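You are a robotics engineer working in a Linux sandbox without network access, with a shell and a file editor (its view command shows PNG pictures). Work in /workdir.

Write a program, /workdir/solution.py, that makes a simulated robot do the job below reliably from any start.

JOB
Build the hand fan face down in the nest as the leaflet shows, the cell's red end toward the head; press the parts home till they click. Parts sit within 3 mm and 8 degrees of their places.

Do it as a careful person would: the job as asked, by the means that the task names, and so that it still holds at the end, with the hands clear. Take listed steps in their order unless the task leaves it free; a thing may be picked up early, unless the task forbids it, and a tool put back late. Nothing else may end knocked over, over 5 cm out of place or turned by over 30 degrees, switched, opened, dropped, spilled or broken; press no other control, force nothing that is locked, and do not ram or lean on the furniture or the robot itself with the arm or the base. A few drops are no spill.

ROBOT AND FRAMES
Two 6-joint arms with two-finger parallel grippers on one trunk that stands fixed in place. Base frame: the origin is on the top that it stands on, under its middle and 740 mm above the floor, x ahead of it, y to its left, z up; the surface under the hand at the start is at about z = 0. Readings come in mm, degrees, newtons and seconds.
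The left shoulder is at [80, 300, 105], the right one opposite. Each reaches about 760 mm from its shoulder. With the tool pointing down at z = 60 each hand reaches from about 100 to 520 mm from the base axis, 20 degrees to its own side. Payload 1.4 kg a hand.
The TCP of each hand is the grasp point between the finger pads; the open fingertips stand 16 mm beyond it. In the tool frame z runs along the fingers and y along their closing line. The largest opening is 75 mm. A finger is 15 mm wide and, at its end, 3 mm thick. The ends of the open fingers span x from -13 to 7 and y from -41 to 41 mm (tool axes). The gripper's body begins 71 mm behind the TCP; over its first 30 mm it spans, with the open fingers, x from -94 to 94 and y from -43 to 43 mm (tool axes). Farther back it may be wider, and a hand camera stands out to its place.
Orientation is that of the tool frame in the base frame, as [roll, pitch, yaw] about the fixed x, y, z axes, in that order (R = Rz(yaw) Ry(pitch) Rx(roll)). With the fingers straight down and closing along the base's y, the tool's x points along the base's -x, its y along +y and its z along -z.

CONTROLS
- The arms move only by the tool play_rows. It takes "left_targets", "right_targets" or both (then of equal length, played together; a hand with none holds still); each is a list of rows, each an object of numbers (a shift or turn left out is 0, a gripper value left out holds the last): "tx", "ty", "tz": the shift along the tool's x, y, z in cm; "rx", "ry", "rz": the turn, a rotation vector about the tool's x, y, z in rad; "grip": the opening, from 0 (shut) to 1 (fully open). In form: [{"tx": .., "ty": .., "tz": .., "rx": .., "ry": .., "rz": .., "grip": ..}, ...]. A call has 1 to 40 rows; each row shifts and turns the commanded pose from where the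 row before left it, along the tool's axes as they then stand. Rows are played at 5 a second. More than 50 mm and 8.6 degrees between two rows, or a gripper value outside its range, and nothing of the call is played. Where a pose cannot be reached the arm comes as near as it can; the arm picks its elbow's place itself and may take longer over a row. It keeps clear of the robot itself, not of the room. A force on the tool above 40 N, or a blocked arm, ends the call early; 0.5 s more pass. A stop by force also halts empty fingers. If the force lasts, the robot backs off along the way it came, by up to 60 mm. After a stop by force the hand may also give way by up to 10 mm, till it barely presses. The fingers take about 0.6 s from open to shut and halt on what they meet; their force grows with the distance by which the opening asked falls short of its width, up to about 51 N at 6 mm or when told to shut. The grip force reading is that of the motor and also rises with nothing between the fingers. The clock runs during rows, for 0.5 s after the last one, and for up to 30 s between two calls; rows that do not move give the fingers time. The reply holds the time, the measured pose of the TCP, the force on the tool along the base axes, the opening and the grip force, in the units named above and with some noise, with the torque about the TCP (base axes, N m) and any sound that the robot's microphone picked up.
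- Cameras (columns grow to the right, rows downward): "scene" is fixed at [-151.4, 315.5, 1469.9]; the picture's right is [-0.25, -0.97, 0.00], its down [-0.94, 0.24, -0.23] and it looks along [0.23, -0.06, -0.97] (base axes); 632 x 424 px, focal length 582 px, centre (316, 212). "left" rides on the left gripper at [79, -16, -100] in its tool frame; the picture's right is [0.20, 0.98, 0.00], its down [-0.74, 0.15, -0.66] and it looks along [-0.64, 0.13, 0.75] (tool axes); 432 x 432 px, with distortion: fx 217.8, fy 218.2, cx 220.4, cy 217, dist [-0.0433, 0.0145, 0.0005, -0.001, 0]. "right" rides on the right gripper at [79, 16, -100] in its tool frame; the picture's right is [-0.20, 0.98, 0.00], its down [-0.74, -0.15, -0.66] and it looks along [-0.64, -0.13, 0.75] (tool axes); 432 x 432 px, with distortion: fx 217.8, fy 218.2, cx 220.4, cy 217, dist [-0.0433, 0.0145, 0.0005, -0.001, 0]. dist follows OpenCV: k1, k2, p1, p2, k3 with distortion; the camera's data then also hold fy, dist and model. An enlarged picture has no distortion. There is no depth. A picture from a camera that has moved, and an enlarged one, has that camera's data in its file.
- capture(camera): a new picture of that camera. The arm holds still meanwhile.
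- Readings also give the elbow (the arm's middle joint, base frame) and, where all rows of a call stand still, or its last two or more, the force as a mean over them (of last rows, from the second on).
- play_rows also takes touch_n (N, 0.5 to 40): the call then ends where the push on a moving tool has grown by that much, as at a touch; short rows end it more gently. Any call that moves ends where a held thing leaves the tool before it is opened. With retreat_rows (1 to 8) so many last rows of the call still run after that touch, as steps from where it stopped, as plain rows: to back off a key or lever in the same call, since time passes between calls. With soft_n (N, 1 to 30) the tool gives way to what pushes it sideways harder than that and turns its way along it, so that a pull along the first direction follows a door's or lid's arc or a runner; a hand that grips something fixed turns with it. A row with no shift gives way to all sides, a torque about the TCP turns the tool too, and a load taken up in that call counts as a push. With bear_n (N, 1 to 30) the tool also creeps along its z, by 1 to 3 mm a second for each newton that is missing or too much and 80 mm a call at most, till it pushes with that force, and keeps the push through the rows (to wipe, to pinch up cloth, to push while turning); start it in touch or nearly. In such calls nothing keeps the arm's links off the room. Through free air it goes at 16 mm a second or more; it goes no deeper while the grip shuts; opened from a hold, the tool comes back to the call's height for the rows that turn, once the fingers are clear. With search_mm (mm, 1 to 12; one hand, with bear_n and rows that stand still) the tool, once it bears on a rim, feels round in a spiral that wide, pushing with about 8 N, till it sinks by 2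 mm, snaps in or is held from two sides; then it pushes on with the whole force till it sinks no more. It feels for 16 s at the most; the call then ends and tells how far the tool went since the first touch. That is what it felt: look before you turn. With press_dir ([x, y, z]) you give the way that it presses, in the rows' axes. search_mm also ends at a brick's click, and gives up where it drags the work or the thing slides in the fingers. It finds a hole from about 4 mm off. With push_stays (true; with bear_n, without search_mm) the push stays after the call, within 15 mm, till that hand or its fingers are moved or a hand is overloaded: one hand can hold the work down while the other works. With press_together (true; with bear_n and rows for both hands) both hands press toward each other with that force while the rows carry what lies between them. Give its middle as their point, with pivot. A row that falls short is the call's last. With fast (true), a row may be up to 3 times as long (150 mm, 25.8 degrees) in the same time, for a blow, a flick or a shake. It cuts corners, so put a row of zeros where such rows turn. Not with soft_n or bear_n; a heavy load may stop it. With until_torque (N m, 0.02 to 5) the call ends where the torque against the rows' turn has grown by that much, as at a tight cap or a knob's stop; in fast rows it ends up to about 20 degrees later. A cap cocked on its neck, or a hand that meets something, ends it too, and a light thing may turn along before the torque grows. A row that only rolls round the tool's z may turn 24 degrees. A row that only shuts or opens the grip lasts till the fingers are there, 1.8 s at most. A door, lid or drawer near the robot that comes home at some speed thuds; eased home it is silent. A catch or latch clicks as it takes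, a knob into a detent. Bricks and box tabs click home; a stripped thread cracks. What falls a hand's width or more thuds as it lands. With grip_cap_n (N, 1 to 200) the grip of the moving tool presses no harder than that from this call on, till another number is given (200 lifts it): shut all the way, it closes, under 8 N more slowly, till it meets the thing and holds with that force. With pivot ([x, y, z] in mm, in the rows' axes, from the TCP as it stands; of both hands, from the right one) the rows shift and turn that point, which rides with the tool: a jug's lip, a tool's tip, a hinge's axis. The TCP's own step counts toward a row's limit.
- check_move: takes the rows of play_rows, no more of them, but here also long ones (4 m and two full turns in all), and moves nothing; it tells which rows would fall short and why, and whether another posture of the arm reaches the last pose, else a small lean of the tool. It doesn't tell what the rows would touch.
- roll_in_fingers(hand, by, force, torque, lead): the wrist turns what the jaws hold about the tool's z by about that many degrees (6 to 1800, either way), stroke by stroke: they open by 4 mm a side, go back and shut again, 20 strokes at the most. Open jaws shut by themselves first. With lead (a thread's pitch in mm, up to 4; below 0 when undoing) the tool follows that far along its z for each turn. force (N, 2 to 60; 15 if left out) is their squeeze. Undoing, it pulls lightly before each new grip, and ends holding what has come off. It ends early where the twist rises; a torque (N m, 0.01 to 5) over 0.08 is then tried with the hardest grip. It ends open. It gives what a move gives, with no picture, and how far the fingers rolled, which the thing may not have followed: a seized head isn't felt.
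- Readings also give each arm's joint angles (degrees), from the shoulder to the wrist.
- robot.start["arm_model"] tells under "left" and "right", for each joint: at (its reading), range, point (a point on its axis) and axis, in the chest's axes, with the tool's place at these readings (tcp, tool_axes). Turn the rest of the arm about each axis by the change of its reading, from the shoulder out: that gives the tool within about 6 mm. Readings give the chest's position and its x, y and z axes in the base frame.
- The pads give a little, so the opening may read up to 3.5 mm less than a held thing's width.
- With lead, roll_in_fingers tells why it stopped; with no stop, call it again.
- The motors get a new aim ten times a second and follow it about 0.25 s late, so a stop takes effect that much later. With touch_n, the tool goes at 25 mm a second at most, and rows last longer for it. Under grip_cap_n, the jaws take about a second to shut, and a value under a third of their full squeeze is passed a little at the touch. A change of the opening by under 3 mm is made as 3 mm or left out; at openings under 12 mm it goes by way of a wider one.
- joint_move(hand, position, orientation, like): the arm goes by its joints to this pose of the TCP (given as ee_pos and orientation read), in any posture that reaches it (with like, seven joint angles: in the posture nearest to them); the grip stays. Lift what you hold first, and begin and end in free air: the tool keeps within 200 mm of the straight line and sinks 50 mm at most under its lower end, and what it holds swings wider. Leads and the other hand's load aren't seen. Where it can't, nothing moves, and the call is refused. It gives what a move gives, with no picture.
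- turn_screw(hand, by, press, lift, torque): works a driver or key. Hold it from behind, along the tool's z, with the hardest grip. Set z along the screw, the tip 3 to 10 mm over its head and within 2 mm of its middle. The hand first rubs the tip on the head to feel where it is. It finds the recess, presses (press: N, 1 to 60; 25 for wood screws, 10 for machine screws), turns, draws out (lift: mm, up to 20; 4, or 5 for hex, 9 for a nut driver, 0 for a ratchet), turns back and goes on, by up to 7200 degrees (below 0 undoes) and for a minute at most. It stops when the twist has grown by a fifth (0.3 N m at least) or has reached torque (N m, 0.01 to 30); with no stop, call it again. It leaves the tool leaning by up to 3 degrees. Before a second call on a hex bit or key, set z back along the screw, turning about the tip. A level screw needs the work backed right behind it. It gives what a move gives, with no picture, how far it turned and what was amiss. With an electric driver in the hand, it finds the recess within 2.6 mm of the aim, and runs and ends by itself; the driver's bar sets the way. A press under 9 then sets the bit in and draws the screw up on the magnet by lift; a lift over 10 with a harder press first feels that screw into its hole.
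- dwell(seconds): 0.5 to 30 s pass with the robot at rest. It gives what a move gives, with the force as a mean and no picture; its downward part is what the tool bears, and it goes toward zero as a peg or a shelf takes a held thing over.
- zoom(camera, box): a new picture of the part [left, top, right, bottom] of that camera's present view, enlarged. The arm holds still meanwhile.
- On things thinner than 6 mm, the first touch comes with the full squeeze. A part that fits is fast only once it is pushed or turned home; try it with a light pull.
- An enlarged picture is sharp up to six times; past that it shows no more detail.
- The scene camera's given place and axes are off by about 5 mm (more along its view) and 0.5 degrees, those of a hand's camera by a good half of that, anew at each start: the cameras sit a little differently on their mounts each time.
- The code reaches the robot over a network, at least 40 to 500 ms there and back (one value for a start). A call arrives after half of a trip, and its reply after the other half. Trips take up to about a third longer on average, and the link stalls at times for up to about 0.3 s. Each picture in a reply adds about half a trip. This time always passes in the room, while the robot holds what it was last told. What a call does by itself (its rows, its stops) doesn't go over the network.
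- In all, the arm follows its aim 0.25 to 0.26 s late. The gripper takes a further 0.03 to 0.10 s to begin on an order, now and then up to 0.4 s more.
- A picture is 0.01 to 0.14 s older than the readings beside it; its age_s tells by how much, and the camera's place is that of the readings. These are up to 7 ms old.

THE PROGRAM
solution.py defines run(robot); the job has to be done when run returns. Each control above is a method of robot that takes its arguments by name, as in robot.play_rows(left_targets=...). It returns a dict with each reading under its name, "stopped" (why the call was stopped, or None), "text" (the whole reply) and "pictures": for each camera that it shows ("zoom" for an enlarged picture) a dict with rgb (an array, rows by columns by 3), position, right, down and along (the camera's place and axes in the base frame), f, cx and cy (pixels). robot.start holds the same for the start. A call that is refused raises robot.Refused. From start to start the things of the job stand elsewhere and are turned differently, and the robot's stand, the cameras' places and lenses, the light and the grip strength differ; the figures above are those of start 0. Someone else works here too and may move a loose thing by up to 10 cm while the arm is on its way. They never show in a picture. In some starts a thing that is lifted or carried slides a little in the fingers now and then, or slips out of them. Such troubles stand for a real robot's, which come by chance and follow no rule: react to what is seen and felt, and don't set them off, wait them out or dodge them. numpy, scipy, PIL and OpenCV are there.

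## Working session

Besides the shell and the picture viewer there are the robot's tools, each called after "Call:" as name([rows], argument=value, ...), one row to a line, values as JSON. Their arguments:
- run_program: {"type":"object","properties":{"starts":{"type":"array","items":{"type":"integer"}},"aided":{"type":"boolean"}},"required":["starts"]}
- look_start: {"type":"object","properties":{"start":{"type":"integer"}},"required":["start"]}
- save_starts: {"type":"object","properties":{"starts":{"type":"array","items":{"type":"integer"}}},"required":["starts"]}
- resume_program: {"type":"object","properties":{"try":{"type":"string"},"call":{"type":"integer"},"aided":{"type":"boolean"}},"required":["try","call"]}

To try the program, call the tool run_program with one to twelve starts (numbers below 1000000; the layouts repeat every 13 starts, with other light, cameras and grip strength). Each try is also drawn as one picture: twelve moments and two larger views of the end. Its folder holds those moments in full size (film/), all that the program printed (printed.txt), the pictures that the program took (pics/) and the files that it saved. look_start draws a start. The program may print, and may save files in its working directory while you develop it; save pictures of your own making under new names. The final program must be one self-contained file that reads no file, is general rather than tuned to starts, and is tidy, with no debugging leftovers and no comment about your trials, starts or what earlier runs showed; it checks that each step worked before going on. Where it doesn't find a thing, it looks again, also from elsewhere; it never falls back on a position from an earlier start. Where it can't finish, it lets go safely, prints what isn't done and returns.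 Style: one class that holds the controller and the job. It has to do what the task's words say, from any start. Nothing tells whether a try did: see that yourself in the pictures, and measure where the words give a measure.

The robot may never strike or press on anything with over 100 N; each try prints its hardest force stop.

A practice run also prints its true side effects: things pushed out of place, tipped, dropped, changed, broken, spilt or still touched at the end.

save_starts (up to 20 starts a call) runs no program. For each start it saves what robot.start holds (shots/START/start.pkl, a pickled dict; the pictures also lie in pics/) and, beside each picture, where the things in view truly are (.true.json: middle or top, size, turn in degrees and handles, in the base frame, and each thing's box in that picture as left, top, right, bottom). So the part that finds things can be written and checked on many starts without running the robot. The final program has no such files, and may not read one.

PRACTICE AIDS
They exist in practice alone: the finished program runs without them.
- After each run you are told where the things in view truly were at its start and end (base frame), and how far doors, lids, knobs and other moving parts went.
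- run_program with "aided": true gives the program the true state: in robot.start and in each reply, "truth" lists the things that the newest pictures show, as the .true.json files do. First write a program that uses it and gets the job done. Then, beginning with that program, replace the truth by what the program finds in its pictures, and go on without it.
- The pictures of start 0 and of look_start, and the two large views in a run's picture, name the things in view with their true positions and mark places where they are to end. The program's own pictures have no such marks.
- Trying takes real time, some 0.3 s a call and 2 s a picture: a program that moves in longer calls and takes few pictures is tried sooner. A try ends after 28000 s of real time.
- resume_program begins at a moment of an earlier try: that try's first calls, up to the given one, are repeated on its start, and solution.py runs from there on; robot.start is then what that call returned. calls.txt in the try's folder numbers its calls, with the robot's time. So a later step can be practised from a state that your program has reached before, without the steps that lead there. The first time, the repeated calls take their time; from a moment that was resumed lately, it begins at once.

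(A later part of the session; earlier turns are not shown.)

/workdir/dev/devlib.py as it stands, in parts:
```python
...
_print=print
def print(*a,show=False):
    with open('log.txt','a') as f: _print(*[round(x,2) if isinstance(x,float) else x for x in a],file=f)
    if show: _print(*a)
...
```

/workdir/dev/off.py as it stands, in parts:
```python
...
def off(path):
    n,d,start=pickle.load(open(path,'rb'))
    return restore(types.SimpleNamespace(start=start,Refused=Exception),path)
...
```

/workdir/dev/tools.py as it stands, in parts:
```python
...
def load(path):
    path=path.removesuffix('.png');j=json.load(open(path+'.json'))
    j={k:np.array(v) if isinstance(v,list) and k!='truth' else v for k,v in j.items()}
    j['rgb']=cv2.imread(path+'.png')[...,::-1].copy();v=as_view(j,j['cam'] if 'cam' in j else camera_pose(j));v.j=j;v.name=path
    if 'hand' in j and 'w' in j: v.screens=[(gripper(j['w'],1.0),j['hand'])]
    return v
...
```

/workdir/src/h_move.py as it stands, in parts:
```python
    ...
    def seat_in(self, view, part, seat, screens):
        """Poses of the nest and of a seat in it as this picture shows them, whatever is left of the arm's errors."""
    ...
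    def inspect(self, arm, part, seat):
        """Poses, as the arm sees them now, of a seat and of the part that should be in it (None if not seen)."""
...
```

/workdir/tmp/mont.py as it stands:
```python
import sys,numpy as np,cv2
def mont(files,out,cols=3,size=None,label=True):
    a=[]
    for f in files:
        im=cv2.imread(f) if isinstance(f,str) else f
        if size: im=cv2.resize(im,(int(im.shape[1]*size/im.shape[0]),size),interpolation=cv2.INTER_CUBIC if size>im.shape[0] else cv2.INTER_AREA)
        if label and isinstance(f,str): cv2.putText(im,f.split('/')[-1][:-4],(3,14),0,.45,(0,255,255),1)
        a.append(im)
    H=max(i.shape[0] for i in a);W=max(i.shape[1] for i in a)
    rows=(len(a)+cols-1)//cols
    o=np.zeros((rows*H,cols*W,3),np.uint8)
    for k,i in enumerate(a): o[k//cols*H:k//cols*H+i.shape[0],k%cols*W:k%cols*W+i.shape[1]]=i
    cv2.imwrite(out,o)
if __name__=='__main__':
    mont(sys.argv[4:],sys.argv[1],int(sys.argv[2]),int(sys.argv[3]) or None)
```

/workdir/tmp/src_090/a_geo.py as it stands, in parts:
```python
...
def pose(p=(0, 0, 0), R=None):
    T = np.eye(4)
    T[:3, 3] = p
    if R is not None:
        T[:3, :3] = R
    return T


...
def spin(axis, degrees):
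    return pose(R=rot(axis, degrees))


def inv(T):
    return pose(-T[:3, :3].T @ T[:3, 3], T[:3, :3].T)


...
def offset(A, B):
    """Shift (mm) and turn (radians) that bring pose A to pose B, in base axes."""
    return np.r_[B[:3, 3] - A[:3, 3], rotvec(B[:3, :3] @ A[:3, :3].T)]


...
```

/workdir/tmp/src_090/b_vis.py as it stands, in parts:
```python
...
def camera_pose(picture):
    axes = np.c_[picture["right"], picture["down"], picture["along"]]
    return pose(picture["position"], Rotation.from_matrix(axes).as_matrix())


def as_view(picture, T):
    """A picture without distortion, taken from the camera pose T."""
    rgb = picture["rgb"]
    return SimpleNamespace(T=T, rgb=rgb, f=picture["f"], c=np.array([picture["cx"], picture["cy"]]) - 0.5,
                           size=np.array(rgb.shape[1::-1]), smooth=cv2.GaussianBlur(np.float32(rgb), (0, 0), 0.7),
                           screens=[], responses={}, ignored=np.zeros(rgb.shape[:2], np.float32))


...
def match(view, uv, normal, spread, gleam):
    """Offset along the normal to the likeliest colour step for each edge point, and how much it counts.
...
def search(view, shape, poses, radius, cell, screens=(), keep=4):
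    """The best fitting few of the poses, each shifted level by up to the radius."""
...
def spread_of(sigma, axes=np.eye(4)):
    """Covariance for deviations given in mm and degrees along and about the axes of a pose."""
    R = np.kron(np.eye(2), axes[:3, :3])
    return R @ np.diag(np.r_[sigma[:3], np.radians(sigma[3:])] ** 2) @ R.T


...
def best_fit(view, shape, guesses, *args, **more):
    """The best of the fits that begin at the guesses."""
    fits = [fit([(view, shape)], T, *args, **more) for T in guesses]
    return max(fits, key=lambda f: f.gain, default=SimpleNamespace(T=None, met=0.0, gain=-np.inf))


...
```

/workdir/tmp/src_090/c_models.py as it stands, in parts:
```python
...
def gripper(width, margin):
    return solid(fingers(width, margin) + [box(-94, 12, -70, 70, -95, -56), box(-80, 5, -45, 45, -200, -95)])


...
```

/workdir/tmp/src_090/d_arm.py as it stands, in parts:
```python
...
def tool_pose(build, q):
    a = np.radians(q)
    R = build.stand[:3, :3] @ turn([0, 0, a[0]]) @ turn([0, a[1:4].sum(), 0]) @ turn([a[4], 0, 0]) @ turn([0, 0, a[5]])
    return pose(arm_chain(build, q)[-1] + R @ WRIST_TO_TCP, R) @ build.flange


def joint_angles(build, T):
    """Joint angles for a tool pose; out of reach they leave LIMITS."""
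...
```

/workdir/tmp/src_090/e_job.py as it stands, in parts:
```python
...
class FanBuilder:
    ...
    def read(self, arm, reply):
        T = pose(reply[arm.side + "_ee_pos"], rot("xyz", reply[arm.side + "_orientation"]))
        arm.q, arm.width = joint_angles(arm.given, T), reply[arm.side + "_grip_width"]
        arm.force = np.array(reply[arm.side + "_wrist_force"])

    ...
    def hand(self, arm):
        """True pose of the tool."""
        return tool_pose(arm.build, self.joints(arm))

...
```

```bash
cd /workdir; cat dev/off.py; cat tmp/t5.py; cat runs/090_start104/pics/633_zoom.json; sed -n '588,700p' runs/090_start104/calls.txt | awk '{printf "%s:%s%s ", $1,$2,($4=="zoom"?"Z":"")}'; echo; awk '/^plan wire loop/{f=1} /built wire loop/{f=0} f' runs/091_start104/log.txt | grep -E "placed|push|lowered|start|steady" | cut -c1-130
```

```text
# offline access to a checkpoint: J=off(path)
import glob,types
exec(''.join(open(f).read() for f in sorted(glob.glob('/workdir/src/[a-y]_*.py')))+open('/workdir/dev/devlib.py').read())
print=_print
def off(path):
    n,d,start=pickle.load(open(path,'rb'))
    return restore(types.SimpleNamespace(start=start,Refused=Exception),path)
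def myview(png):
    j=json.load(open(png[:-4]+'.json'));v=as_view(dict(rgb=cv2.imread(png)[...,::-1],f=j['f'],cx=j['cx'],cy=j['cy']),np.array(j['cam']))
    if 'hand' in j: v.screens=[(gripper(j['w'],1.0),np.array(j['hand']))]
    v.j={k:np.array(x) for k,x in j.items()};return v
exec(open('/workdir/dev/off.py').read())
# re-run the inspect fits on saved 'placed' pictures
def one(J,png):
    name=png.split('_placed_')[1][:-4].replace('_',' ');part=J.things[name]
    v=myview(png);seat,nest=v.j['seat'],v.j['nest']
    J.assembly=joined([(globals()['nest']() if k=='nest' else J.things[k].shape,T) for k,T in J.built.items() if k=='nest' or J.parts.index(J.things[k])<J.parts.index(part)])
    J.look=lambda *a:v;J.seat_in=lambda *a:(nest,seat);J.keep=J.drawn=lambda *a,**k:None
    _print(png.split('start')[1][:10],name[-6:],end='');J.inspect(J.arms[0],part,np.eye(4))
for d in sys.argv[2:]:
    J=off(sorted(glob.glob(d+'/cp_*built*.pk'))[-1])
    for png in sorted(glob.glob(d+'/my/*placed_*%s*.png'%sys.argv[1].strip('.'))): one(J,png)
{"position": [112.3, 206.6, 187.1], "right": [-0.2111, 0.977, -0.0302], "down": [0.7244, 0.1771, 0.6663], "along": [0.6562, 0.1188, -0.7451], "f": 584.3, "cx": 219.2, "cy": 355.7, "age_s": 0.033}588:808.4 589:809.6 590:810.7 591:811.9 592:813.6 593:814.6 594:814.9Z 595:817.1 596:818.2 597:818.4Z 598:821.0 599:822.0 600:822.4Z 601:824.7 602:826.0 603:827.1 604:828.3 605:829.5 606:830.6 607:831.8 608:833.0 609:834.2 610:835.4 611:836.6 612:837.8 613:839.0 614:840.1 615:841.3 616:842.5 617:844.0 618:845.5 619:847.0 620:848.3 621:849.5 622:850.4 623:850.7Z 624:854.1 625:855.3 626:856.5 627:857.7 628:858.8 629:860.0 630:861.2 631:862.6 632:864.2 633:865.6 634:867.0 635:868.3 636:869.7 637:871.2 638:872.8 639:874.1 640:875.1 641:876.1 642:876.3Z 643:878.7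 644:880.1 645:881.3 646:883.1 647:884.3 648:885.5 649:886.7 650:887.8 651:889.0 652:890.2 653:891.9 654:892.9 655:893.1Z 656:895.5 657:896.7 658:897.0Z 659:899.2 660:900.1 661:900.4Z 662:902.3 663:903.5 664:904.7 665:905.8 666:907.1 667:908.2 668:909.4 669:910.6 670:911.8 671:912.9 672:914.2 673:915.3 674:916.5 675:917.7 676:918.9 677:920.0 678:921.2 679:922.3 680:923.5 681:925.0 682:926.5 683:928.0 684:929.3 685:930.5 686:931.5 687:931.8Z 688:934.5 689:935.8 690:937.0 691:938.2 692:939.6 693:941.1 694:942.5 695:943.9 696:945.3 697:946.7 698:948.2 699:949.8 700:951.1 
  start [0.03 1.54 4.94] dipped [-0.21 -0.68  2.44]
  lowered [-0.21 -0.68  2.44] [0.7 2.1 3. ]
  placed [-0.66  0.9   1.22  4.66  0.1  -3.16] 0.51 72.41 0.41 46.97 
  steady [-0.43  0.81  0.26] [-0.1 -0.1  7.6] [ 51.01  51.56  67.04  20.99 -51.56  43.75]
  push 24 [-1.05  1.53 -2.55] [ 0.8  0.6 24.7]
  placed [-0.28  0.98  1.21  4.98  0.05 -1.87] 0.5 71.73 0.48 61.83 
  steady [-0.49  0.43  0.07] [-0.3 -0.2  8.6] [ 51.22  51.6   67.27  20.63 -51.93  44.05]
  push 29 [-0.68  2.25 -4.14] [-1.  -0.6 27.9]
  placed [-0.59  0.93  1.21  4.84  0.04 -2.05] 0.49 67.56 0.43 48.84 
  start [0.98 0.99 5.26] dipped [ 0.54 -0.63  2.94]
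  lowered [ 0.54 -0.63  2.94] [-0.9  0.6  5.3]
  placed [-0.34  1.02  1.21  5.17 -0.07 -0.88] 0.5 71.06 0.43 52.41 
  steady [0.78 0.78 0.46] [1.2 1.8 9.8] [ 51.16  51.67  67.03  20.68 -51.7   44.04]
  push 24 [-0.43  1.16 -2.83] [-0.2 -1.9 23.3]
  placed [-0.86  1.06  1.22  5.   -0.06 -1.41] 0.49 68.53 0.47 56.73 
  steady [0.05 0.17 0.09] [-0.7  0.   7.9] [ 50.92  51.53  67.12  21.04 -51.48  43.69]
  push 29 [-1.27  1.77 -4.  ] [ 0.2 -0.2 25.7]
  placed [-0.9   1.07  1.22  5.23 -0.09 -1.52] 0.52 76.06 0.48 53.64 
  start [0.47 0.7  5.07] dipped [ 0.16 -0.66  2.6 ]
  lowered [ 0.16 -0.66  2.6 ] [-0.2  0.   4. ]
  placed [-0.19  1.05  1.21  5.22 -0.16  0.06] 0.46 60.87 0.45 57.39 
  steady [-1.3   1.62  0.2 ] [ 0.9 -0.1  7.3] [ 51.4   51.41  67.66  19.88 -51.73  44.12]
  push 24 [ 0.7   0.3  -2.65] [ 1.2 -0.6 22.4]
  placed [-0.17  1.    1.21  5.07 -0.16  0.11] 0.47 61.28 0.46 48.85 
  steady [-1.07  0.3  -0.25] [-1.6 -0.6  8. ] [ 50.89  51.6   67.71  19.85 -52.44  44.21]
  push 29 [-1.46  1.08 -3.71] [-0.3  1.  26.5]
  placed [ 0.33  1.03  1.2   5.33 -0.15  0.46] 0.48 64.62 0.47 61.26 
  start [0.25 1.42 5.02] dipped [-0.64 -0.82  2.31]
  lowered [-0.64 -0.82  2.31] [-0.5  0.9  3.7]
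  placed [-0.42  1.07  1.21  5.1  -0.06 -1.34] 0.5 70.46 0.47 63.78 
  steady [0.58 0.78 0.16] [1.  1.2 9.1] [ 51.17  51.66  67.13  20.57 -51.7   44.27]
  push 24 [ 0.67  1.36 -2.75] [ 0.  -0.9 20.7]
  placed [-0.76  1.11  1.22  5.03 -0.04 -1.7 ] 0.51 73.43 0.48 53.78 
  steady [0.58 2.2  0.1 ] [2.  1.9 9.2] [ 50.94  51.8   67.12  19.9  -51.93  44.28]
  push 29 [-0.86  1.94 -4.25] [ 0.3  0.  26.5]
  placed [-0.64  1.03  1.22  5.21 -0.07 -1.66] 0.5 71.06 0.48 65.9 
  start [0.98 0.9  5.38] dipped [-0.1  -0.93  2.76]
  lowered [-0.1  -0.93  2.76] [-0.6 -0.4  5.1]
  placed [ 0.79  0.95  1.2   5.07 -0.14  1.08] 0.48 64.41 0.46 60.97 
  steady [-1.14  0.71 -0.04] [-0.5 -0.2  7.4] [ 51.1   51.4   67.22  21.13 -51.22  43.94]
  push 24 [-1.06  1.32 -2.1 ] [ 0.3 -0.3 23.3]
  placed [ 0.56  1.03  1.2   5.01 -0.16  0.83] 0.47 63.27 0.43 48.38 
  steady [-0.58  0.42 -0.23] [1.  0.2 8.6] [ 51.2   51.7   67.26  20.47 -52.19  43.91]
  push 29 [-1.98  2.15 -3.82] [-1.6 -0.2 27.3]
  placed [ 0.47  0.96  1.21  5.08 -0.16  0.44] 0.47 63.33 0.39 39.88 
  start [1.16 1.15 5.67] dipped [ 0.35 -0.68  2.82]
  lowered [ 0.35 -0.68  2.82] [-0.1  1.7  6.4]
  placed [ 0.29  1.02  1.21  5.   -0.07 -0.  ] 0.49 68.1 0.43 43.28 
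  steady [-1.41 -1.46  0.47] [-0.8 -0.6  7.7] [ 50.92  51.48  66.94  22.14 -51.73  43.61]
  push 24 [ 0.03  0.7  -2.97] [ 1.2 -0.1 23.5]
  placed [ 0.23  1.07  1.21  5.19 -0.11  0.09] 0.51 73.01 0.47 51.26 
  steady [0.17 1.56 0.32] [0.2 0.6 8.6] [ 50.95  51.67  67.19  20.19 -51.79  44.11]
  push 29 [-2.38  1.2  -4.31] [-0.1  0.7 27.3]
  placed [ 0.2   1.05  1.21  5.33 -0.13  0.08] 0.51 73.42 0.42 50.52 
  start [0.95 0.42 5.01] dipped [ 0.59 -0.21  3.58]
  lowered [ 0.59 -0.21  3.58] [0.1 0.7 3.3]
  placed [ 0.55  0.71  1.19  4.67 -0.18 -0.57] 0.4 43.9 0.39 33.76 
  steady [-0.13 -0.01  0.48] [1.8 0.2 8.7] [ 51.21  51.42  67.31  20.86 -51.56  43.76]
  push 24 [ 1.09  1.81 -3.58] [-0.9 -1.7 20.9]
```

```bash
cd /workdir; P=runs/090_start104/pics; python3 tmp/mont.py tmp/m104.png 4 400 $P/613_zoom.png $P/633_zoom.png $P/676_zoom.png $P/696_zoom.png $P/742_zoom.png $P/791_zoom.png $P/922_zoom.png $(ls runs/091_start104/my/*placed_cell.png | head -1)
```

```text
(no output)
```

View /workdir/tmp/m104.png

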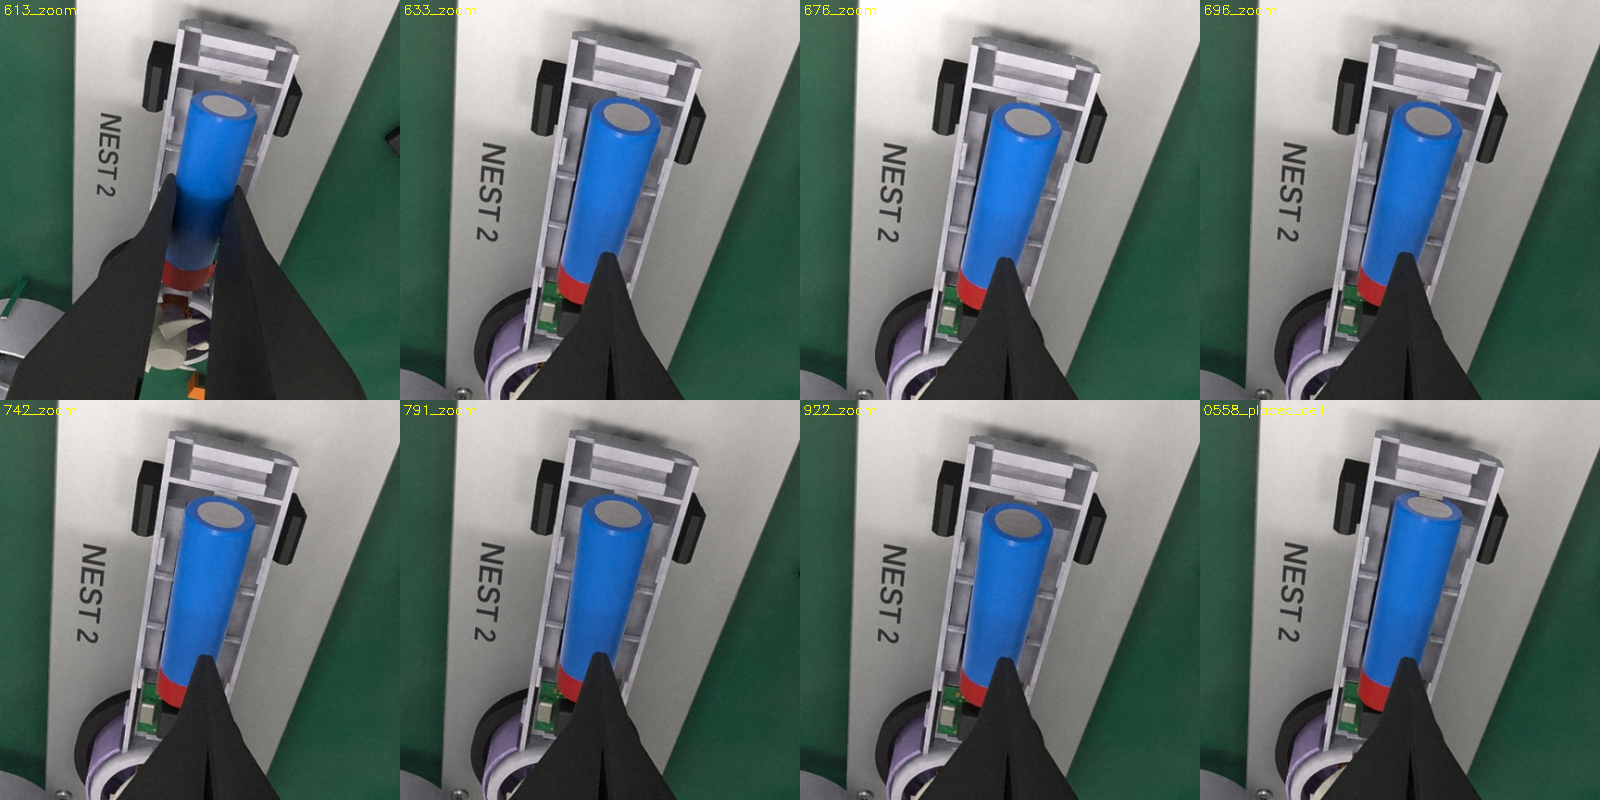

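```bash
cd /workdir; cat > tmp/t8.py <<'E'
exec(open('/workdir/dev/off.py').read())
def rawview(J,arm,png,width):
    j=json.load(open(png[:-4]+'.json'));j['rgb']=cv2.imread(png)[...,::-1]
    m0=inv(tool_pose(arm.given,arm.home))@camera_pose(arm.lens)
    arm.q=joint_angles(arm.given,camera_pose(j)@inv(m0));arm.play=np.zeros(6);arm.width=width
    v=as_view(j,J.hand(arm)@arm.mount);v.screens=[(gripper(width,1.0),J.hand(arm))];return v
if __name__=='__main__':
    J=off(glob.glob('runs/091_start104/cp_*over_cell.pk')[0]);arm=[a for a in J.arms if a.side=='left'][0];load=arm.load;part=load.part
    J.keep=J.drawn=lambda *a,**k:None
    P='runs/090_start104/pics/%d_zoom.png'
    nominal=inv(load.grasp.pose)
    def held(n,hover):
        v=rawview(J,arm,P%n,16.7)
        ps=[J.hand(arm)@nominal@pose([0,0,9])@spin('x',a)@pose([0,0,-9]) for a in range(-15,16,3)]
        s=best_fit(v,part.shape,search(v,part.shape,ps,4,.5,keep=4),spread_of((3,1,2,6,6,6)),.8,bloom=.1)
        _print(n,'held vs nominal',offset(np.eye(4),inv(J.hand(arm)@nominal)@s.T)*[1,1,1,57,57,57],round(s.met,2),end='')
        if hover:
            with open('/dev/null','w') as f:
                import contextlib
                with contextlib.redirect_stdout(f): _,seat=J.seat_in(v,part,load.seat,[(part.shape,s.T)])
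            _print('  vs seat',offset(np.eye(4),inv(seat)@s.T)*[1,1,1,57,57,57],end='')
        _print()
    def placed(n):
        v=rawview(J,arm,P%n,0);J.look=lambda *a:v;_print(n,end='');si=J.seat_in
        import contextlib
        def q(*a):
            with contextlib.redirect_stdout(open('/dev/null','w')): return si(*a)
        J.seat_in=q;J.inspect(arm,part,load.seat);J.seat_in=si
    for n,k in [(607,0),(610,1),(613,1),(633,2),(646,0),(649,1),(652,1),(676,2),(696,2),(709,0),(712,1),(715,1),(742,2),(758,2),(776,2),(791,2),(804,0),(808,1),(811,1),(838,2),(849,0),(853,1),(856,1),(882,2),(894,0),(897,1),(901,1),(922,2),(941,2)]:
        placed(n) if k==2 else held(n,k)
E
python3 tmp/t8.py; sed -n '/^def frame/,/^def board/p;/^def cell/,/^def wire_loop/p' src/c_models.py
```

```text
607 held vs nominal [-0.31  0.99 -0.45 -0.32  0.99  0.26] 0.72
610 held vs nominal [-0.28  1.03 -0.46 -0.32  0.33  0.27] 0.67  vs seat [-1.1  -1.21 20.52 -0.26  1.31 -0.1 ]
613 held vs nominal [-0.42  1.14 -0.59 -0.17  2.02  0.11] 0.69  vs seat [ 1.3   1.27 15.64  1.2   1.18 -0.09]
633  placed [-0.38 -0.23  3.09 -8.37  1.28 -0.1 ] 0.49872663729077243 50.8695331514232 0.6754810775335645 90.86948509517477 ASKEW
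646 held vs nominal [-0.18 -0.08  0.21 -1.83  0.4   0.29] 0.69
649 held vs nominal [ 0.03  0.03  0.1  -1.68 -1.23  0.26] 0.7  vs seat [-0.69 -2.85 22.19 -3.04 -0.4   0.49]
652 held vs nominal [-0.28 -0.04  0.16 -1.76  1.15  0.09] 0.67  vs seat [ 1.54  0.04 17.13 -1.42  0.5   0.11]
676  placed [-0.31  1.06  3.91 -7.28  1.38 -0.62] 0.48758530674817396 48.95460428274102 0.6819816795649318 96.37111288614697 ASKEW
696  placed [-0.13 -0.28  3.1  -8.68 -0.22 -0.37] 0.47101613962199435 44.90396793228823 0.6660055737035041 87.90587598597978 ASKEW
709 held vs nominal [-0.41  0.72  0.72 -1.67  1.58 -0.39] 0.7
712 held vs nominal [-0.03  0.88  0.52 -1.51 -1.16 -0.37] 0.7  vs seat [-1.27 -0.82 20.57 -0.39 -0.68 -0.25]
715 held vs nominal [-0.3   0.67  0.77 -1.71  1.22 -0.32] 0.7  vs seat [-0.04 -0.31 17.01  1.29  0.72  0.03]
742  placed [ 0.07  0.48  3.33 -6.57  0.2   0.88] 0.4687801988127339 45.01390479645268 0.6836640715221731 93.52665799157293 ASKEW
758  placed [ 0.06 -0.1   2.33 -0.59  0.25  1.42] 0.48773535514102134 47.577976171368455 0.5778783432589584 70.45115560103577 
776  placed [ 0.08 -0.11  2.42 -1.4   0.35  1.63] 0.46770115711549526 44.73457702328615 0.5645101590106436 68.71580876825911 
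791  placed [ 0.08 -0.14  2.21 -1.34  0.37  1.6 ] 0.4558390067691578 41.464782259675644 0.5526614607711647 65.56880580809973 
804 held vs nominal [-0.37 -0.73  1.   -9.51  1.24 -0.29] 0.71
808 held vs nominal [ 0.07 -0.47  0.69 -9.33 -2.27  0.04] 0.71  vs seat [-1.83 -2.43 20.84 -0.31 -1.65  0.41]
811 held vs nominal [-0.26 -0.7   0.98 -9.46  0.57 -0.16] 0.71  vs seat [ 0.52  0.7  15.47  1.24 -0.36 -0.17]
838  placed [-0.91 -1.09  5.92 -7.3   1.61 -0.83] 0.42390609191785816 34.65261497938419 0.6585688795879177 84.99216388161675 ASKEW
849 held vs nominal [-0.11 -0.68  1.5  -2.59 -0.86 -0.05] 0.69
853 held vs nominal [-0.54 -0.76  1.66 -2.66  2.34 -0.12] 0.69  vs seat [ 0.11 -4.2  22.4  -1.27  3.09  0.37]
856 held vs nominal [-0.22 -0.87  1.79 -2.73  0.71 -0.07] 0.69  vs seat [-0.06  1.42 16.27  1.39  0.82 -0.42]
882  placed [-1.02  0.49  3.05 -6.58  4.86 -1.56] 0.4615295256783621 43.384257721209764 0.6598778848145573 86.52173425615385 ASKEW
894 held vs nominal [-0.11 -2.16  1.76 -2.14 -0.52  0.12] 0.67
897 held vs nominal [-0.41 -2.32  2.04 -2.23  1.61  0.16] 0.67  vs seat [ 0.24 -4.17 24.37 -3.17  2.48  0.83]
901 held vs nominal [-0.46 -1.37  0.85  0.47  2.   -0.33] 0.62  vs seat [-0.75  3.24 15.68  1.2   2.14 -0.45]
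922  placed [ 0.03 -0.13  2.87 -0.97  0.1   1.78] 0.4700285987838213 44.3608112159473 0.5491707651572221 67.52270321056847 
941  placed [ 0.01 -0.12  2.46 -1.37  0.13  1.77] 0.4914848620107071 48.96000021045091 0.5455235964842605 64.37332296604285 
def frame():
    pairs = [box(15.27, 17.05, -130.45, -21.5, 4.8, 13), box(9.82, 14.87, -113.25, -59.15, 2, 9.84),
             *[box(9.82, 14.87, y - 0.92, y + 0.92, 9.84, 11.87) for y in (-76.85, -93.8)],
             *[box(13.93, 15.27, y - 3.9, y + 3.9, 9.84, 15.3) for y in (-58.15, -102.4)]]
    return solid([lathe([(23, 9), (27, 9), (27, 14.2), (26.35, 17), (23, 17)], -76.1, 256.1, 44),
                  tube(23, 27, 9, 12, first=256.1, last=283.9, sides=4), *[m for pair in pairs for m in mirrored(pair)],
                  box(-13.5, 13.5, -52.6, -27.15, 2, 8.6), box(-9, 9, -28.8, -27.6, 8.6, 11.55),
                  *[box(-3, 3, y - 0.3, y + 0.3, 4.8, 15.1) for y in (-53.35, -120.15)],
                  box(-15.27, 15.27, -121.6, -120.4, 2, 13), box(-10.2, 10.2, -124.57, -121.9, 9.1, 12.8),
                  box(-10.2, 10.2, -130.45, -127.5, 9.1, 12.8)],
                 [box(-15.27, 15.27, -130.35, -25, 1, 2), box(-10.1, 10.1, -130.35, -121.9, 2, 9.1)])


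def board():
def cell():
    halves = [(8.4, -32.45), (9.2, -31.65), (9.2, 21.3)], [(9.2, 21.3), (9.2, 31.65), (8.4, 32.45)]
    return solid([moved(turned(profile), pose([0, 0, 9.2]) @ spin("x", -90)) for profile in halves])


def clamp():
    return solid([box(-12.5, 12.5, -7.1, 7.1, 10.4, 11.4), *mirrored(box(9.9, 12.5, -7.1, 7.1, 0, 10.4))])


def wire_loop():
```

```bash
cd /workdir; cat > tmp/t9.py <<'E'
import re,glob,sys,numpy as np
name,h=sys.argv[1],float(sys.argv[2])
def nums(s): return [float(x) for x in re.findall(r'-?\d+\.\d*',s)]
rows=[]
for d in sorted(sum([glob.glob('runs/%s_*'%b) for b in sys.argv[3:]],[])):
    try: L=open(d+'/log.txt').read().split('\n')
    except: continue
    on=False;cur=None
    for l in L:
        if l.startswith('plan '): on=re.match('plan %s (left|right)'%name,l) is not None
        if 'built '+name+' t' in l: on=False
        if not on: continue
        if l.startswith('  start'):
            v=nums(l);a,b=np.array(v[:3]),np.array(v[3:6]);y=a[1]+(b[1]-a[1])*(a[2]-h)/(a[2]-b[2]+1e-9)
            if cur is None or cur['low'] is not None: cur=dict(d=d[5:].replace('start',''),low=None,pl=None,res='');rows.append(cur)
            cur.update(y=y,yb=b[1],zb=b[2],x=b[0])
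        elif l.startswith('  lowered') and cur: cur['low']=nums(l)
        elif l.startswith('  placed') and cur and cur['pl'] is None: cur['pl']=nums(l)[:6];cur['res']+='A' if 'ASKEW' in l else ''
        elif l.startswith('  push') and cur: cur['res']+='p'
        elif 'snap' in l and cur: cur['res']+='*'
for r in sorted(rows,key=lambda r:r['y']):
    p=r['pl']
    print('%s y%.2f yb%.1f zb%.1f low%.1f,%.1f %s %s'%(r['d'],r['y'],r['yb'],r['zb'],r['low'][1],r['low'][2],'y%.1f z%.1f t%.0f'%(p[1],p[2],p[3]) if p else '-',r['res']),end=' | ' if r['res'] in('*p','*') else ' <<<\n')
E
python3 tmp/t9.py cell 10.1 055 062 076 089 091 | sed -E 's/ yb[^|<]*\*p \|/;/g'; echo; echo; python3 tmp/t9.py "cell clamp" 2.5 055 062 076 089 091 | sed -E 's/ yb[^|<]*\*p \|/;/g'; echo; echo;  python3 tmp/t9.py "wire loop" 3.3 085 086 087 088 089 091
```

```text
062_66 y-1.60 yb-1.6 zb10.2 low-0.5,5.2 y-0.9 z5.1 t-10 A <<<
076_82 y-1.22 yb-1.3 zb9.6 low-0.6,9.2 -  <<<
089_92 y-1.18 yb-1.2 zb10.2 low-0.5,4.9 y-1.1 z4.8 t-9 A <<<
076_82 y-0.94 yb-0.9 zb10.2 low-0.6,9.8 -  <<<
062_69 y-0.85; 076_82 y-0.84 yb-0.7 zb10.3 low-0.4,9.8 -  <<<
055_60 y-0.81 yb-0.7 zb10.5 low-0.8,5.4 y-1.1 z5.7 t-10 A <<<
076_80 y-0.80 yb-0.6 zb10.9 low-0.8,4.8 y-0.6 z4.8 t-7 Ap <<<
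055_60 y-0.74 yb-0.6 zb10.7 low-0.5,5.0 y-1.2 z6.2 t-9 A <<<
076_82 y-0.68 yb-0.7 zb10.0 low-0.5,9.6 -  <<<
076_81 y-0.62; 076_82 y-0.61 yb-0.7 zb9.6 low-1.4,4.5 y-0.8 z6.0 t-9 A <<<
055_58 y-0.61; 055_60 y-0.59; 076_82 y-0.58 yb-0.6 zb10.0 low-0.5,9.5 -  <<<
076_80 y-0.58 yb-0.5 zb10.4 low-0.4,4.8 y-0.9 z5.6 t-10 A <<<
076_83 y-0.54; 076_84 y-0.54; 076_82 y-0.53; 062_71 y-0.48; 055_49 y-0.46; 089_93 y-0.45; 076_80 y-0.44 yb-0.5 zb9.5 low-0.3,4.0 y-0.6 z4.1 t-8 A <<<
076_80 y-0.42 yb-0.9 zb8.5 low-1.3,5.1 y-0.8 z5.8 t-9 A <<<
089_95 y-0.41; 089_89 y-0.38; 055_55 y-0.35; 062_61 y-0.34; 076_74 y-0.33; 055_59 y-0.33; 076_73 y-0.28; 076_79 y-0.28; 062_63 y-0.27; 062_72 y-0.25; 055_54 y-0.24; 089_90 y-0.24; 055_57 y-0.22; 091_101 y-0.21; 089_86 y-0.19; 089_85 y-0.18; 062_66 y-0.17; 062_67 y-0.17; 062_70 y-0.15; 089_94 y-0.14; 055_53 y-0.13; 062_65 y-0.13; 089_96 y-0.12; 055_51 y-0.11; 076_77 y-0.05; 091_104 y-0.04; 062_62 y-0.03; 076_78 y-0.02; 076_75 y-0.01; 055_50 y0.00; 089_91 y0.02; 089_87 y0.04; 055_56 y0.07; 076_76 y0.12; 089_92 y0.12; 076_80 y0.18; 089_88 y0.22; 062_68 y0.26; 076_82 y1.72 yb1.2 zb10.7 low0.4,10.8 -  <<<


062_62 y-1.11 yb1.7 zb5.3 low1.7,5.2 -  <<<
089_93 y-0.16 yb-0.8 zb0.5 low-0.8,0.5 y-0.4 z-1.1 t-4 p <<<
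091_104 y0.32 yb-0.8 zb0.4 low-0.8,0.4 y-0.4 z-0.7 t-5 p <<<
076_82 y0.60; 062_62 y0.61; 076_76 y0.65; 089_94 y0.73; 055_56 y0.75; 076_78 y0.75; 055_59 y0.75; 055_60 y0.79; 089_93 y0.79 yb0.1 zb0.2 low0.1,0.2 y-0.3 z-1.2 t-4 p <<<
062_62 y0.82 yb0.3 zb0.6 low0.3,0.6 y-0.3 z-0.9 t-4 p <<<
062_68 y0.84; 076_84 y0.88; 062_69 y0.92; 062_62 y0.92 yb0.9 zb2.2 low0.5,0.5 y0.1 z1.8 t-1  <<<
076_73 y0.92; 089_90 y0.93; 076_83 y0.96; 089_96 y0.98; 076_74 y1.00; 089_95 y1.00; 089_87 y1.04; 055_54 y1.04; 062_70 y1.05; 076_80 y1.09; 089_92 y1.11; 055_55 y1.12; 091_101 y1.14; 055_51 y1.14; 055_57 y1.15; 089_86 y1.18; 076_81 y1.26; 062_67 y1.27; 055_53 y1.28; 062_65 y1.29; 089_88 y1.30; 091_104 y1.35; 062_72 y1.40; 089_85 y1.41; 055_50 y1.41; 055_58 y1.43; 076_79 y1.44; 076_75 y1.55; 076_77 y1.57; 089_91 y1.59; 062_63 y1.60; 089_89 y1.62; 089_93 y1.65; 062_71 y1.66; 055_49 y1.67; 062_61 y1.80; 062_66 y2.07 yb2.2 zb0.4 low2.2,0.4 y1.2 z-0.0 t-0 A*p <<<
062_62 y7.34 yb1.8 zb5.1 low1.9,5.0 -  <<<


091_101 y-0.99 yb-1.0 zb3.3 low-1.0,3.3 y0.9 z1.2 t4 *p | 089_92 y-0.72 yb-1.0 zb2.8 low-1.0,2.8 y0.8 z1.2 t5 *p | 089_89 y-0.70 yb-0.9 zb2.9 low-0.9,2.9 y0.8 z1.2 t5 *p | 091_104 y-0.55 yb-0.9 zb2.8 low-0.9,2.8 y0.9 z1.2 t5 pp <<<
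089_85 y-0.40 yb-0.6 zb2.4 low-0.6,2.4 y0.8 z1.2 t4 *p | 089_90 y-0.39 yb-0.5 zb3.0 low-0.5,3.0 y0.7 z1.2 t4 *p | 091_104 y-0.38 yb-0.6 zb2.9 low-0.6,2.9 y1.0 z1.2 t5 pp <<<
091_104 y-0.37 yb-0.7 zb2.8 low-0.7,2.8 y1.0 z1.2 t5 pp <<<
089_88 y-0.34 yb-0.5 zb2.9 low-0.5,2.9 y0.8 z1.2 t5 *p | 091_104 y-0.33 yb-0.2 zb3.6 low-0.2,3.6 y0.7 z1.2 t5 *p | 089_87 y-0.29 yb-0.5 zb2.6 low-0.5,2.6 y0.8 z1.2 t4 *p | 091_104 y-0.27 yb-0.7 zb2.6 low-0.7,2.6 y1.1 z1.2 t5 pp <<<
089_96 y-0.27 yb-0.4 zb2.8 low-0.4,2.8 y1.1 z1.2 t5 *p | 089_95 y-0.09 yb-0.5 zb1.9 low-0.5,1.9 y0.8 z1.2 t5 *p | 091_104 y-0.00 yb-0.8 zb2.3 low-0.8,2.3 y1.1 z1.2 t5 pp <<<
089_86 y0.01 yb-0.0 zb3.0 low-0.0,3.0 y0.8 z1.2 t5 *p | 089_94 y0.08 yb-0.5 zb2.1 low-0.5,2.1 y0.4 z1.2 t4 *p | 091_104 y0.08 yb-0.7 zb2.4 low-0.7,2.4 y0.9 z1.2 t5 pp <<<
089_93 y0.20 yb-0.4 zb2.0 low-0.4,2.0 y0.6 z1.2 t4 p*p <<<
089_91 y0.25 yb-0.4 zb2.2 low-0.4,2.2 y0.9 z1.2 t5 *p | 
```

```bash
cd /workdir; ls runs/090_start101/pics/*.png | xargs -n1 basename | sed 's/_zoom.png//' | sort -n | awk '$1>560' | tr '\n' ' '; python3 tmp/mont.py tmp/m101.png 6 260 $(ls runs/090_start101/pics/*_zoom.png | sed 's/.*\///' | sort -n | awk -F_ '$1>600{print "runs/090_start101/pics/"$0}' | head -24)
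```

```text
562 565 587 607 621 624 634 646 649 652 677 689 700 703 706 724 741 745 749 753 757 761 766 770 774 778 782 786 790 794 798 802 806 810 815 819 824 828 832 836 838 842 844 848 852 857 861 865 869 873 877 881 885 889 893 897 902 906 911 915 919 923 927 931 935 939 944 948 952 956 960 964 968 972 976 980 984 988 992 998 1002 1006 1010 1014 1018 1022 1026 1030 1034 1038 1042 1044 1048 1052 1054 1059 1063 1067 1071 1075 1080 1084 1088 1092 1096 1100 1105 1109 1113 1117 1121 1125 1129 1133 1137 1141 1145 1149 1154 1158 1162 1166 1170 1174 1178 1182 1186 1190 1194 1198 1202 1207 1211 1215 1219 1223 1227 1231 1235 1239 1243 1247 1251 1255 1259 1263 1267 1269 
```

View /workdir/tmp/m101.png

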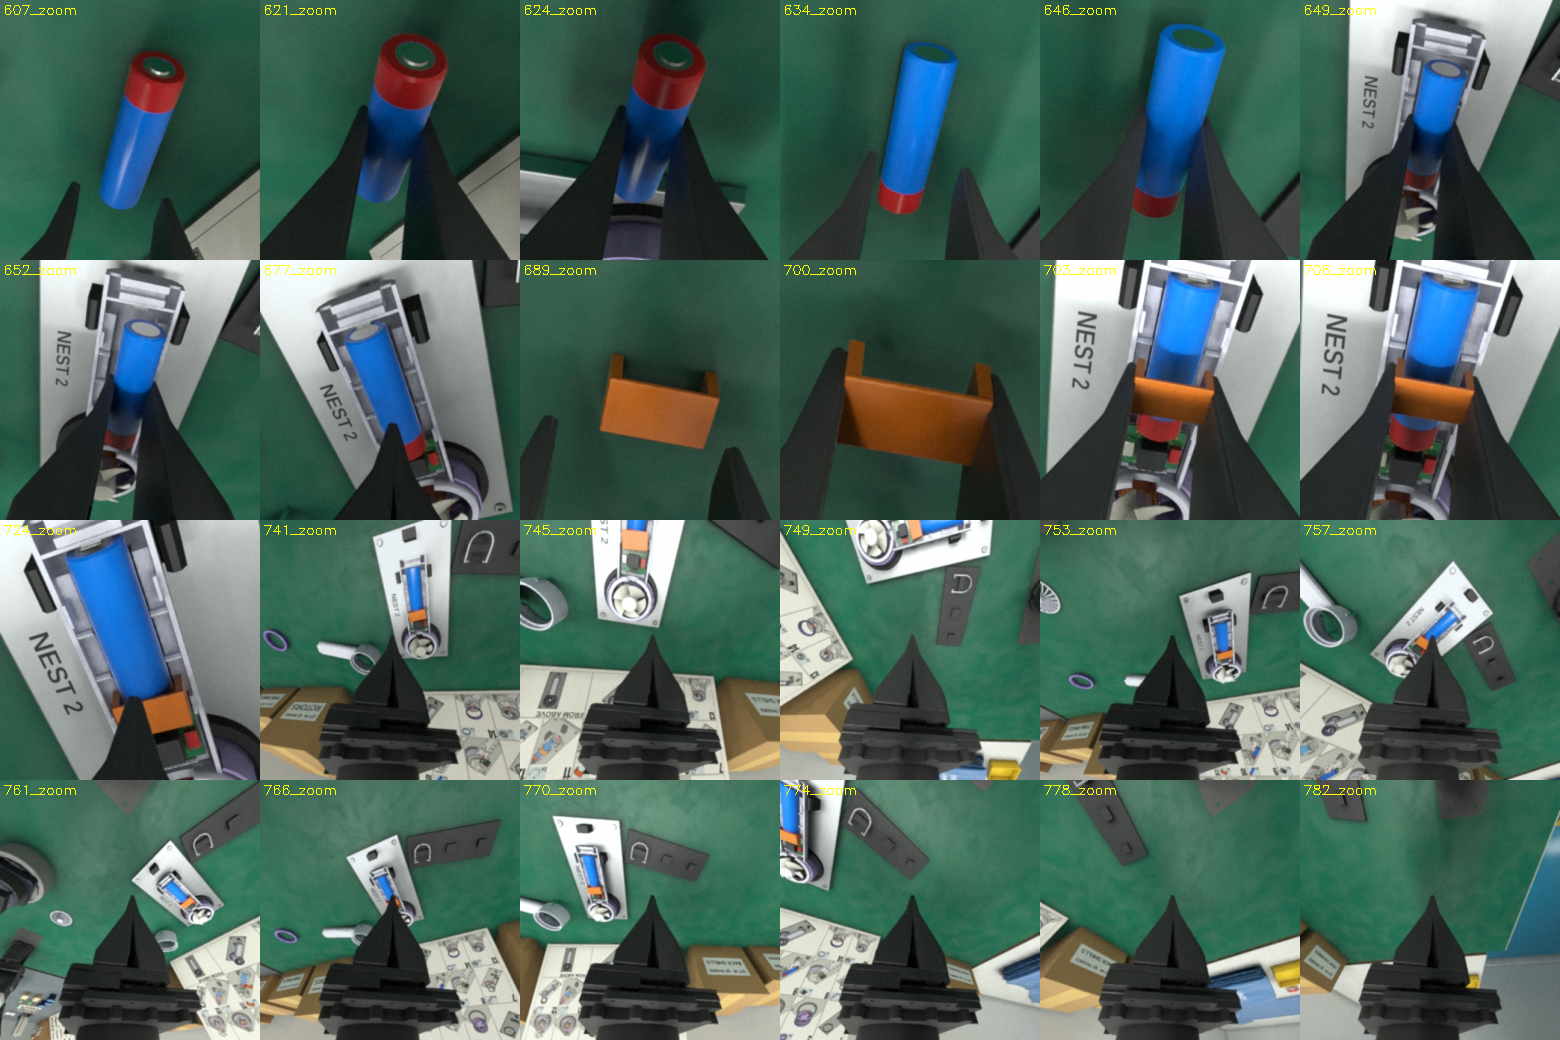

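```bash
cd /workdir; ls runs | cut -c1-3 | uniq | tr '\n' ' '; echo; python3 tmp/t9.py cell 10.1 02? 03? 04? 05[0-4] 2>&1 | sed -E 's/ yb[^|<]*\*p \|/;/g' | cut -c1-600; python3 tmp/t9.py cell 10.1 055 062 076 089 091 | tr '|' '\n' | grep '\*p' | awk '{print $2,$3,$4,$5}' | tail -22 | tr '\n' ';'
```

```text
002 003 004 005 006 007 008 009 010 011 012 013 014 015 016 017 018 019 020 021 022 023 024 025 026 027 028 029 030 031 032 033 034 035 036 037 038 039 040 041 042 043 044 045 046 047 048 049 050 051 052 053 054 055 057 058 059 060 061 062 063 064 065 066 067 068 069 070 071 072 073 074 075 076 077 078 079 080 081 082 083 084 085 086 087 088 089 090 091 
Traceback (most recent call last):
  File "/workdir/tmp/t9.py", line 14, in <module>
    v=nums(l);a,b=np.array(v[:3]),np.array(v[3:6]);y=a[1]+(b[1]-a[1])*(a[2]-h)/(a[2]-b[2]+1e-9)
                                                           ~^^^
IndexError: index 1 is out of bounds for axis 0 with size 0
y-0.17 yb-0.7 zb7.8 low-0.3,4.8;y-0.17 yb-0.6 zb7.8 low-0.6,5.2;y-0.15 yb-1.1 zb6.5 low-0.7,5.5;y-0.14 yb-0.8 zb8.0 low-0.5,5.2;y-0.13 yb-0.8 zb7.9 low-0.7,5.3;y-0.13 yb-1.0 zb6.8 low-0.5,4.8;y-0.12 yb-0.4 zb7.7 low-0.3,5.2;y-0.11 yb-0.8 zb8.5 low-0.9,5.5;y-0.05 yb-0.3 zb6.6 low-0.2,5.2;y-0.04 yb-1.0 zb7.2 low-0.6,5.3;y-0.03 yb-0.4 zb6.9 low-0.1,5.2;y-0.02 yb-1.0 zb7.0 low-0.7,5.1;y-0.01 yb-0.0 zb8.6 low-0.6,4.9;y0.00 yb0.1 zb8.3 low0.1,5.6;y0.02 yb-1.4 zb6.8 low-0.6,5.1;y0.04 yb-0.2 zb7.7 low-0.3,5.2;y0.07 yb-0.1 zb9.2 low-0.2,5.4;y0.12 yb-0.9 zb7.2 low-0.4,5.5;y0.12 yb-0.2 zb7.7 low-0.1,5.0;y0.18 yb-0.0 zb7.8 low-0.1,5.2;y0.22 yb-0.1 zb8.2 low-0.3,5.0;y0.26 yb-0.6 zb7.3 low-0.8,5.0;
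```

```bash
cd /workdir; for d in runs/03[1-9]_* runs/04[0-9]_* runs/05[0-4]_*; do [ -f $d/log.txt ] || continue; o=$(awk '/^plan cell (left|right)/{f=1} /built cell t/{f=0} /^plan cell clamp/{f=0} f' $d/log.txt | grep -E "^  (start|dipped|slid|lowered|placed|down|at )" | sed -E 's/\] \[.*/]/; s/\] [0-9].*/]/; s/ +/ /g' | head -9 | tr '\n' ' '); n=$(echo "$o" | grep -o -E "lowered" | wc -l); [ $n -gt 1 ] && echo "$d $o" | cut -c6-420; done | head -24
```

```text
031_start8  start [ 0.99 0.25 15.83] dipped [ 1.15 0.37 14.6 ]  slid [ 0.28 0.56 12.22]  lowered [ 0.28 0.56 12.22]  start [ 0.15 0.76 15.03] dipped [ 0.04 1.05 14.71]  slid [ 1.13 -1.12 6.6 ]  lowered [ 1.13 -1.12 6.6 ]  start [ 0.99 0.14 15.52] dipped [ 0.61 -0.38 12.11]  slid [ 0.39 -0.28 7.73]  lowered [ 0.39 -0.28 7.73] 
036_start16  start [-0.59 0.59 15.19] dipped [ 0.69 -1.14 10.49]  slid [ 0.59 -1.13 10.18]  lowered [ 0.59 -1.13 10.18]  start [-0.39 0.8 14.95] dipped [ 1.11 -0.63 9.95]  slid [ 0.58 -0.65 10.35]  lowered [ 0.58 -0.65 10.35]  start [-0.45 0.46 14.89] dipped [ 0.36 -1.23 9.85]  slid [-0.01 -0.8 10.05]  lowered [-0.01 -0.8 10.05] 
036_start20  start [ 1.4 0.64 15.47] dipped [ 0.76 -0.77 11.11]  slid [ 1.06 -0.86 10.46]  lowered [ 1.06 -0.86 10.46]  start [ 0.23 0.23 15.29] dipped [-0.61 -1.03 10.64]  slid [-0.51 -0.39 11.12]  lowered [-0.51 -0.39 11.12]  start [ 0.47 -0.31 15.29] dipped [-0.21 -1.16 10.46]  slid [-1.06 -0.44 10.47]  lowered [-1.06 -0.44 10.47] 
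039_start29  start [-0.68 1.02 15.1 ] dipped [ 0.4 -0.4 10.58]  start [-0.23 1.22 12.35] dipped [-0.15 0.39 10.98]  slid [-0.59 0.26 11.06]  lowered [-0.59 0.26 11.06]  start [ 0.05 0.72 15.29] dipped [ 1.31 -1.19 10.18]  start [ 0.16 1.04 12.21] dipped [ 0.27 -0.57 7.51]  slid [ 0.48 -0.32 5.7 ]  lowered [ 0.43 -0.56 4.8 ]  placed [-0.17 -0.15 4.2 -1.86 -0.88 -0.61] 
039_start32  start [ 0.18 0.59 14.56] dipped [ 0.28 -0.58 12.29]  start [-0.35 1.39 12.07] dipped [-0.1 0.83 11.89]  slid [ 0.13 0.43 11.95]  lowered [ 0.13 0.43 11.95]  start [ 0.41 0.99 16.36] dipped [-0.45 -0.77 10.84]  start [ 0.01 0.64 12.4 ] dipped [-0.21 -0.83 8.45]  slid [-0.34 -0.57 6.59]  slid [-0.15 -0.58 6.58]  lowered [-0.5 -1.32 5.21] 
```

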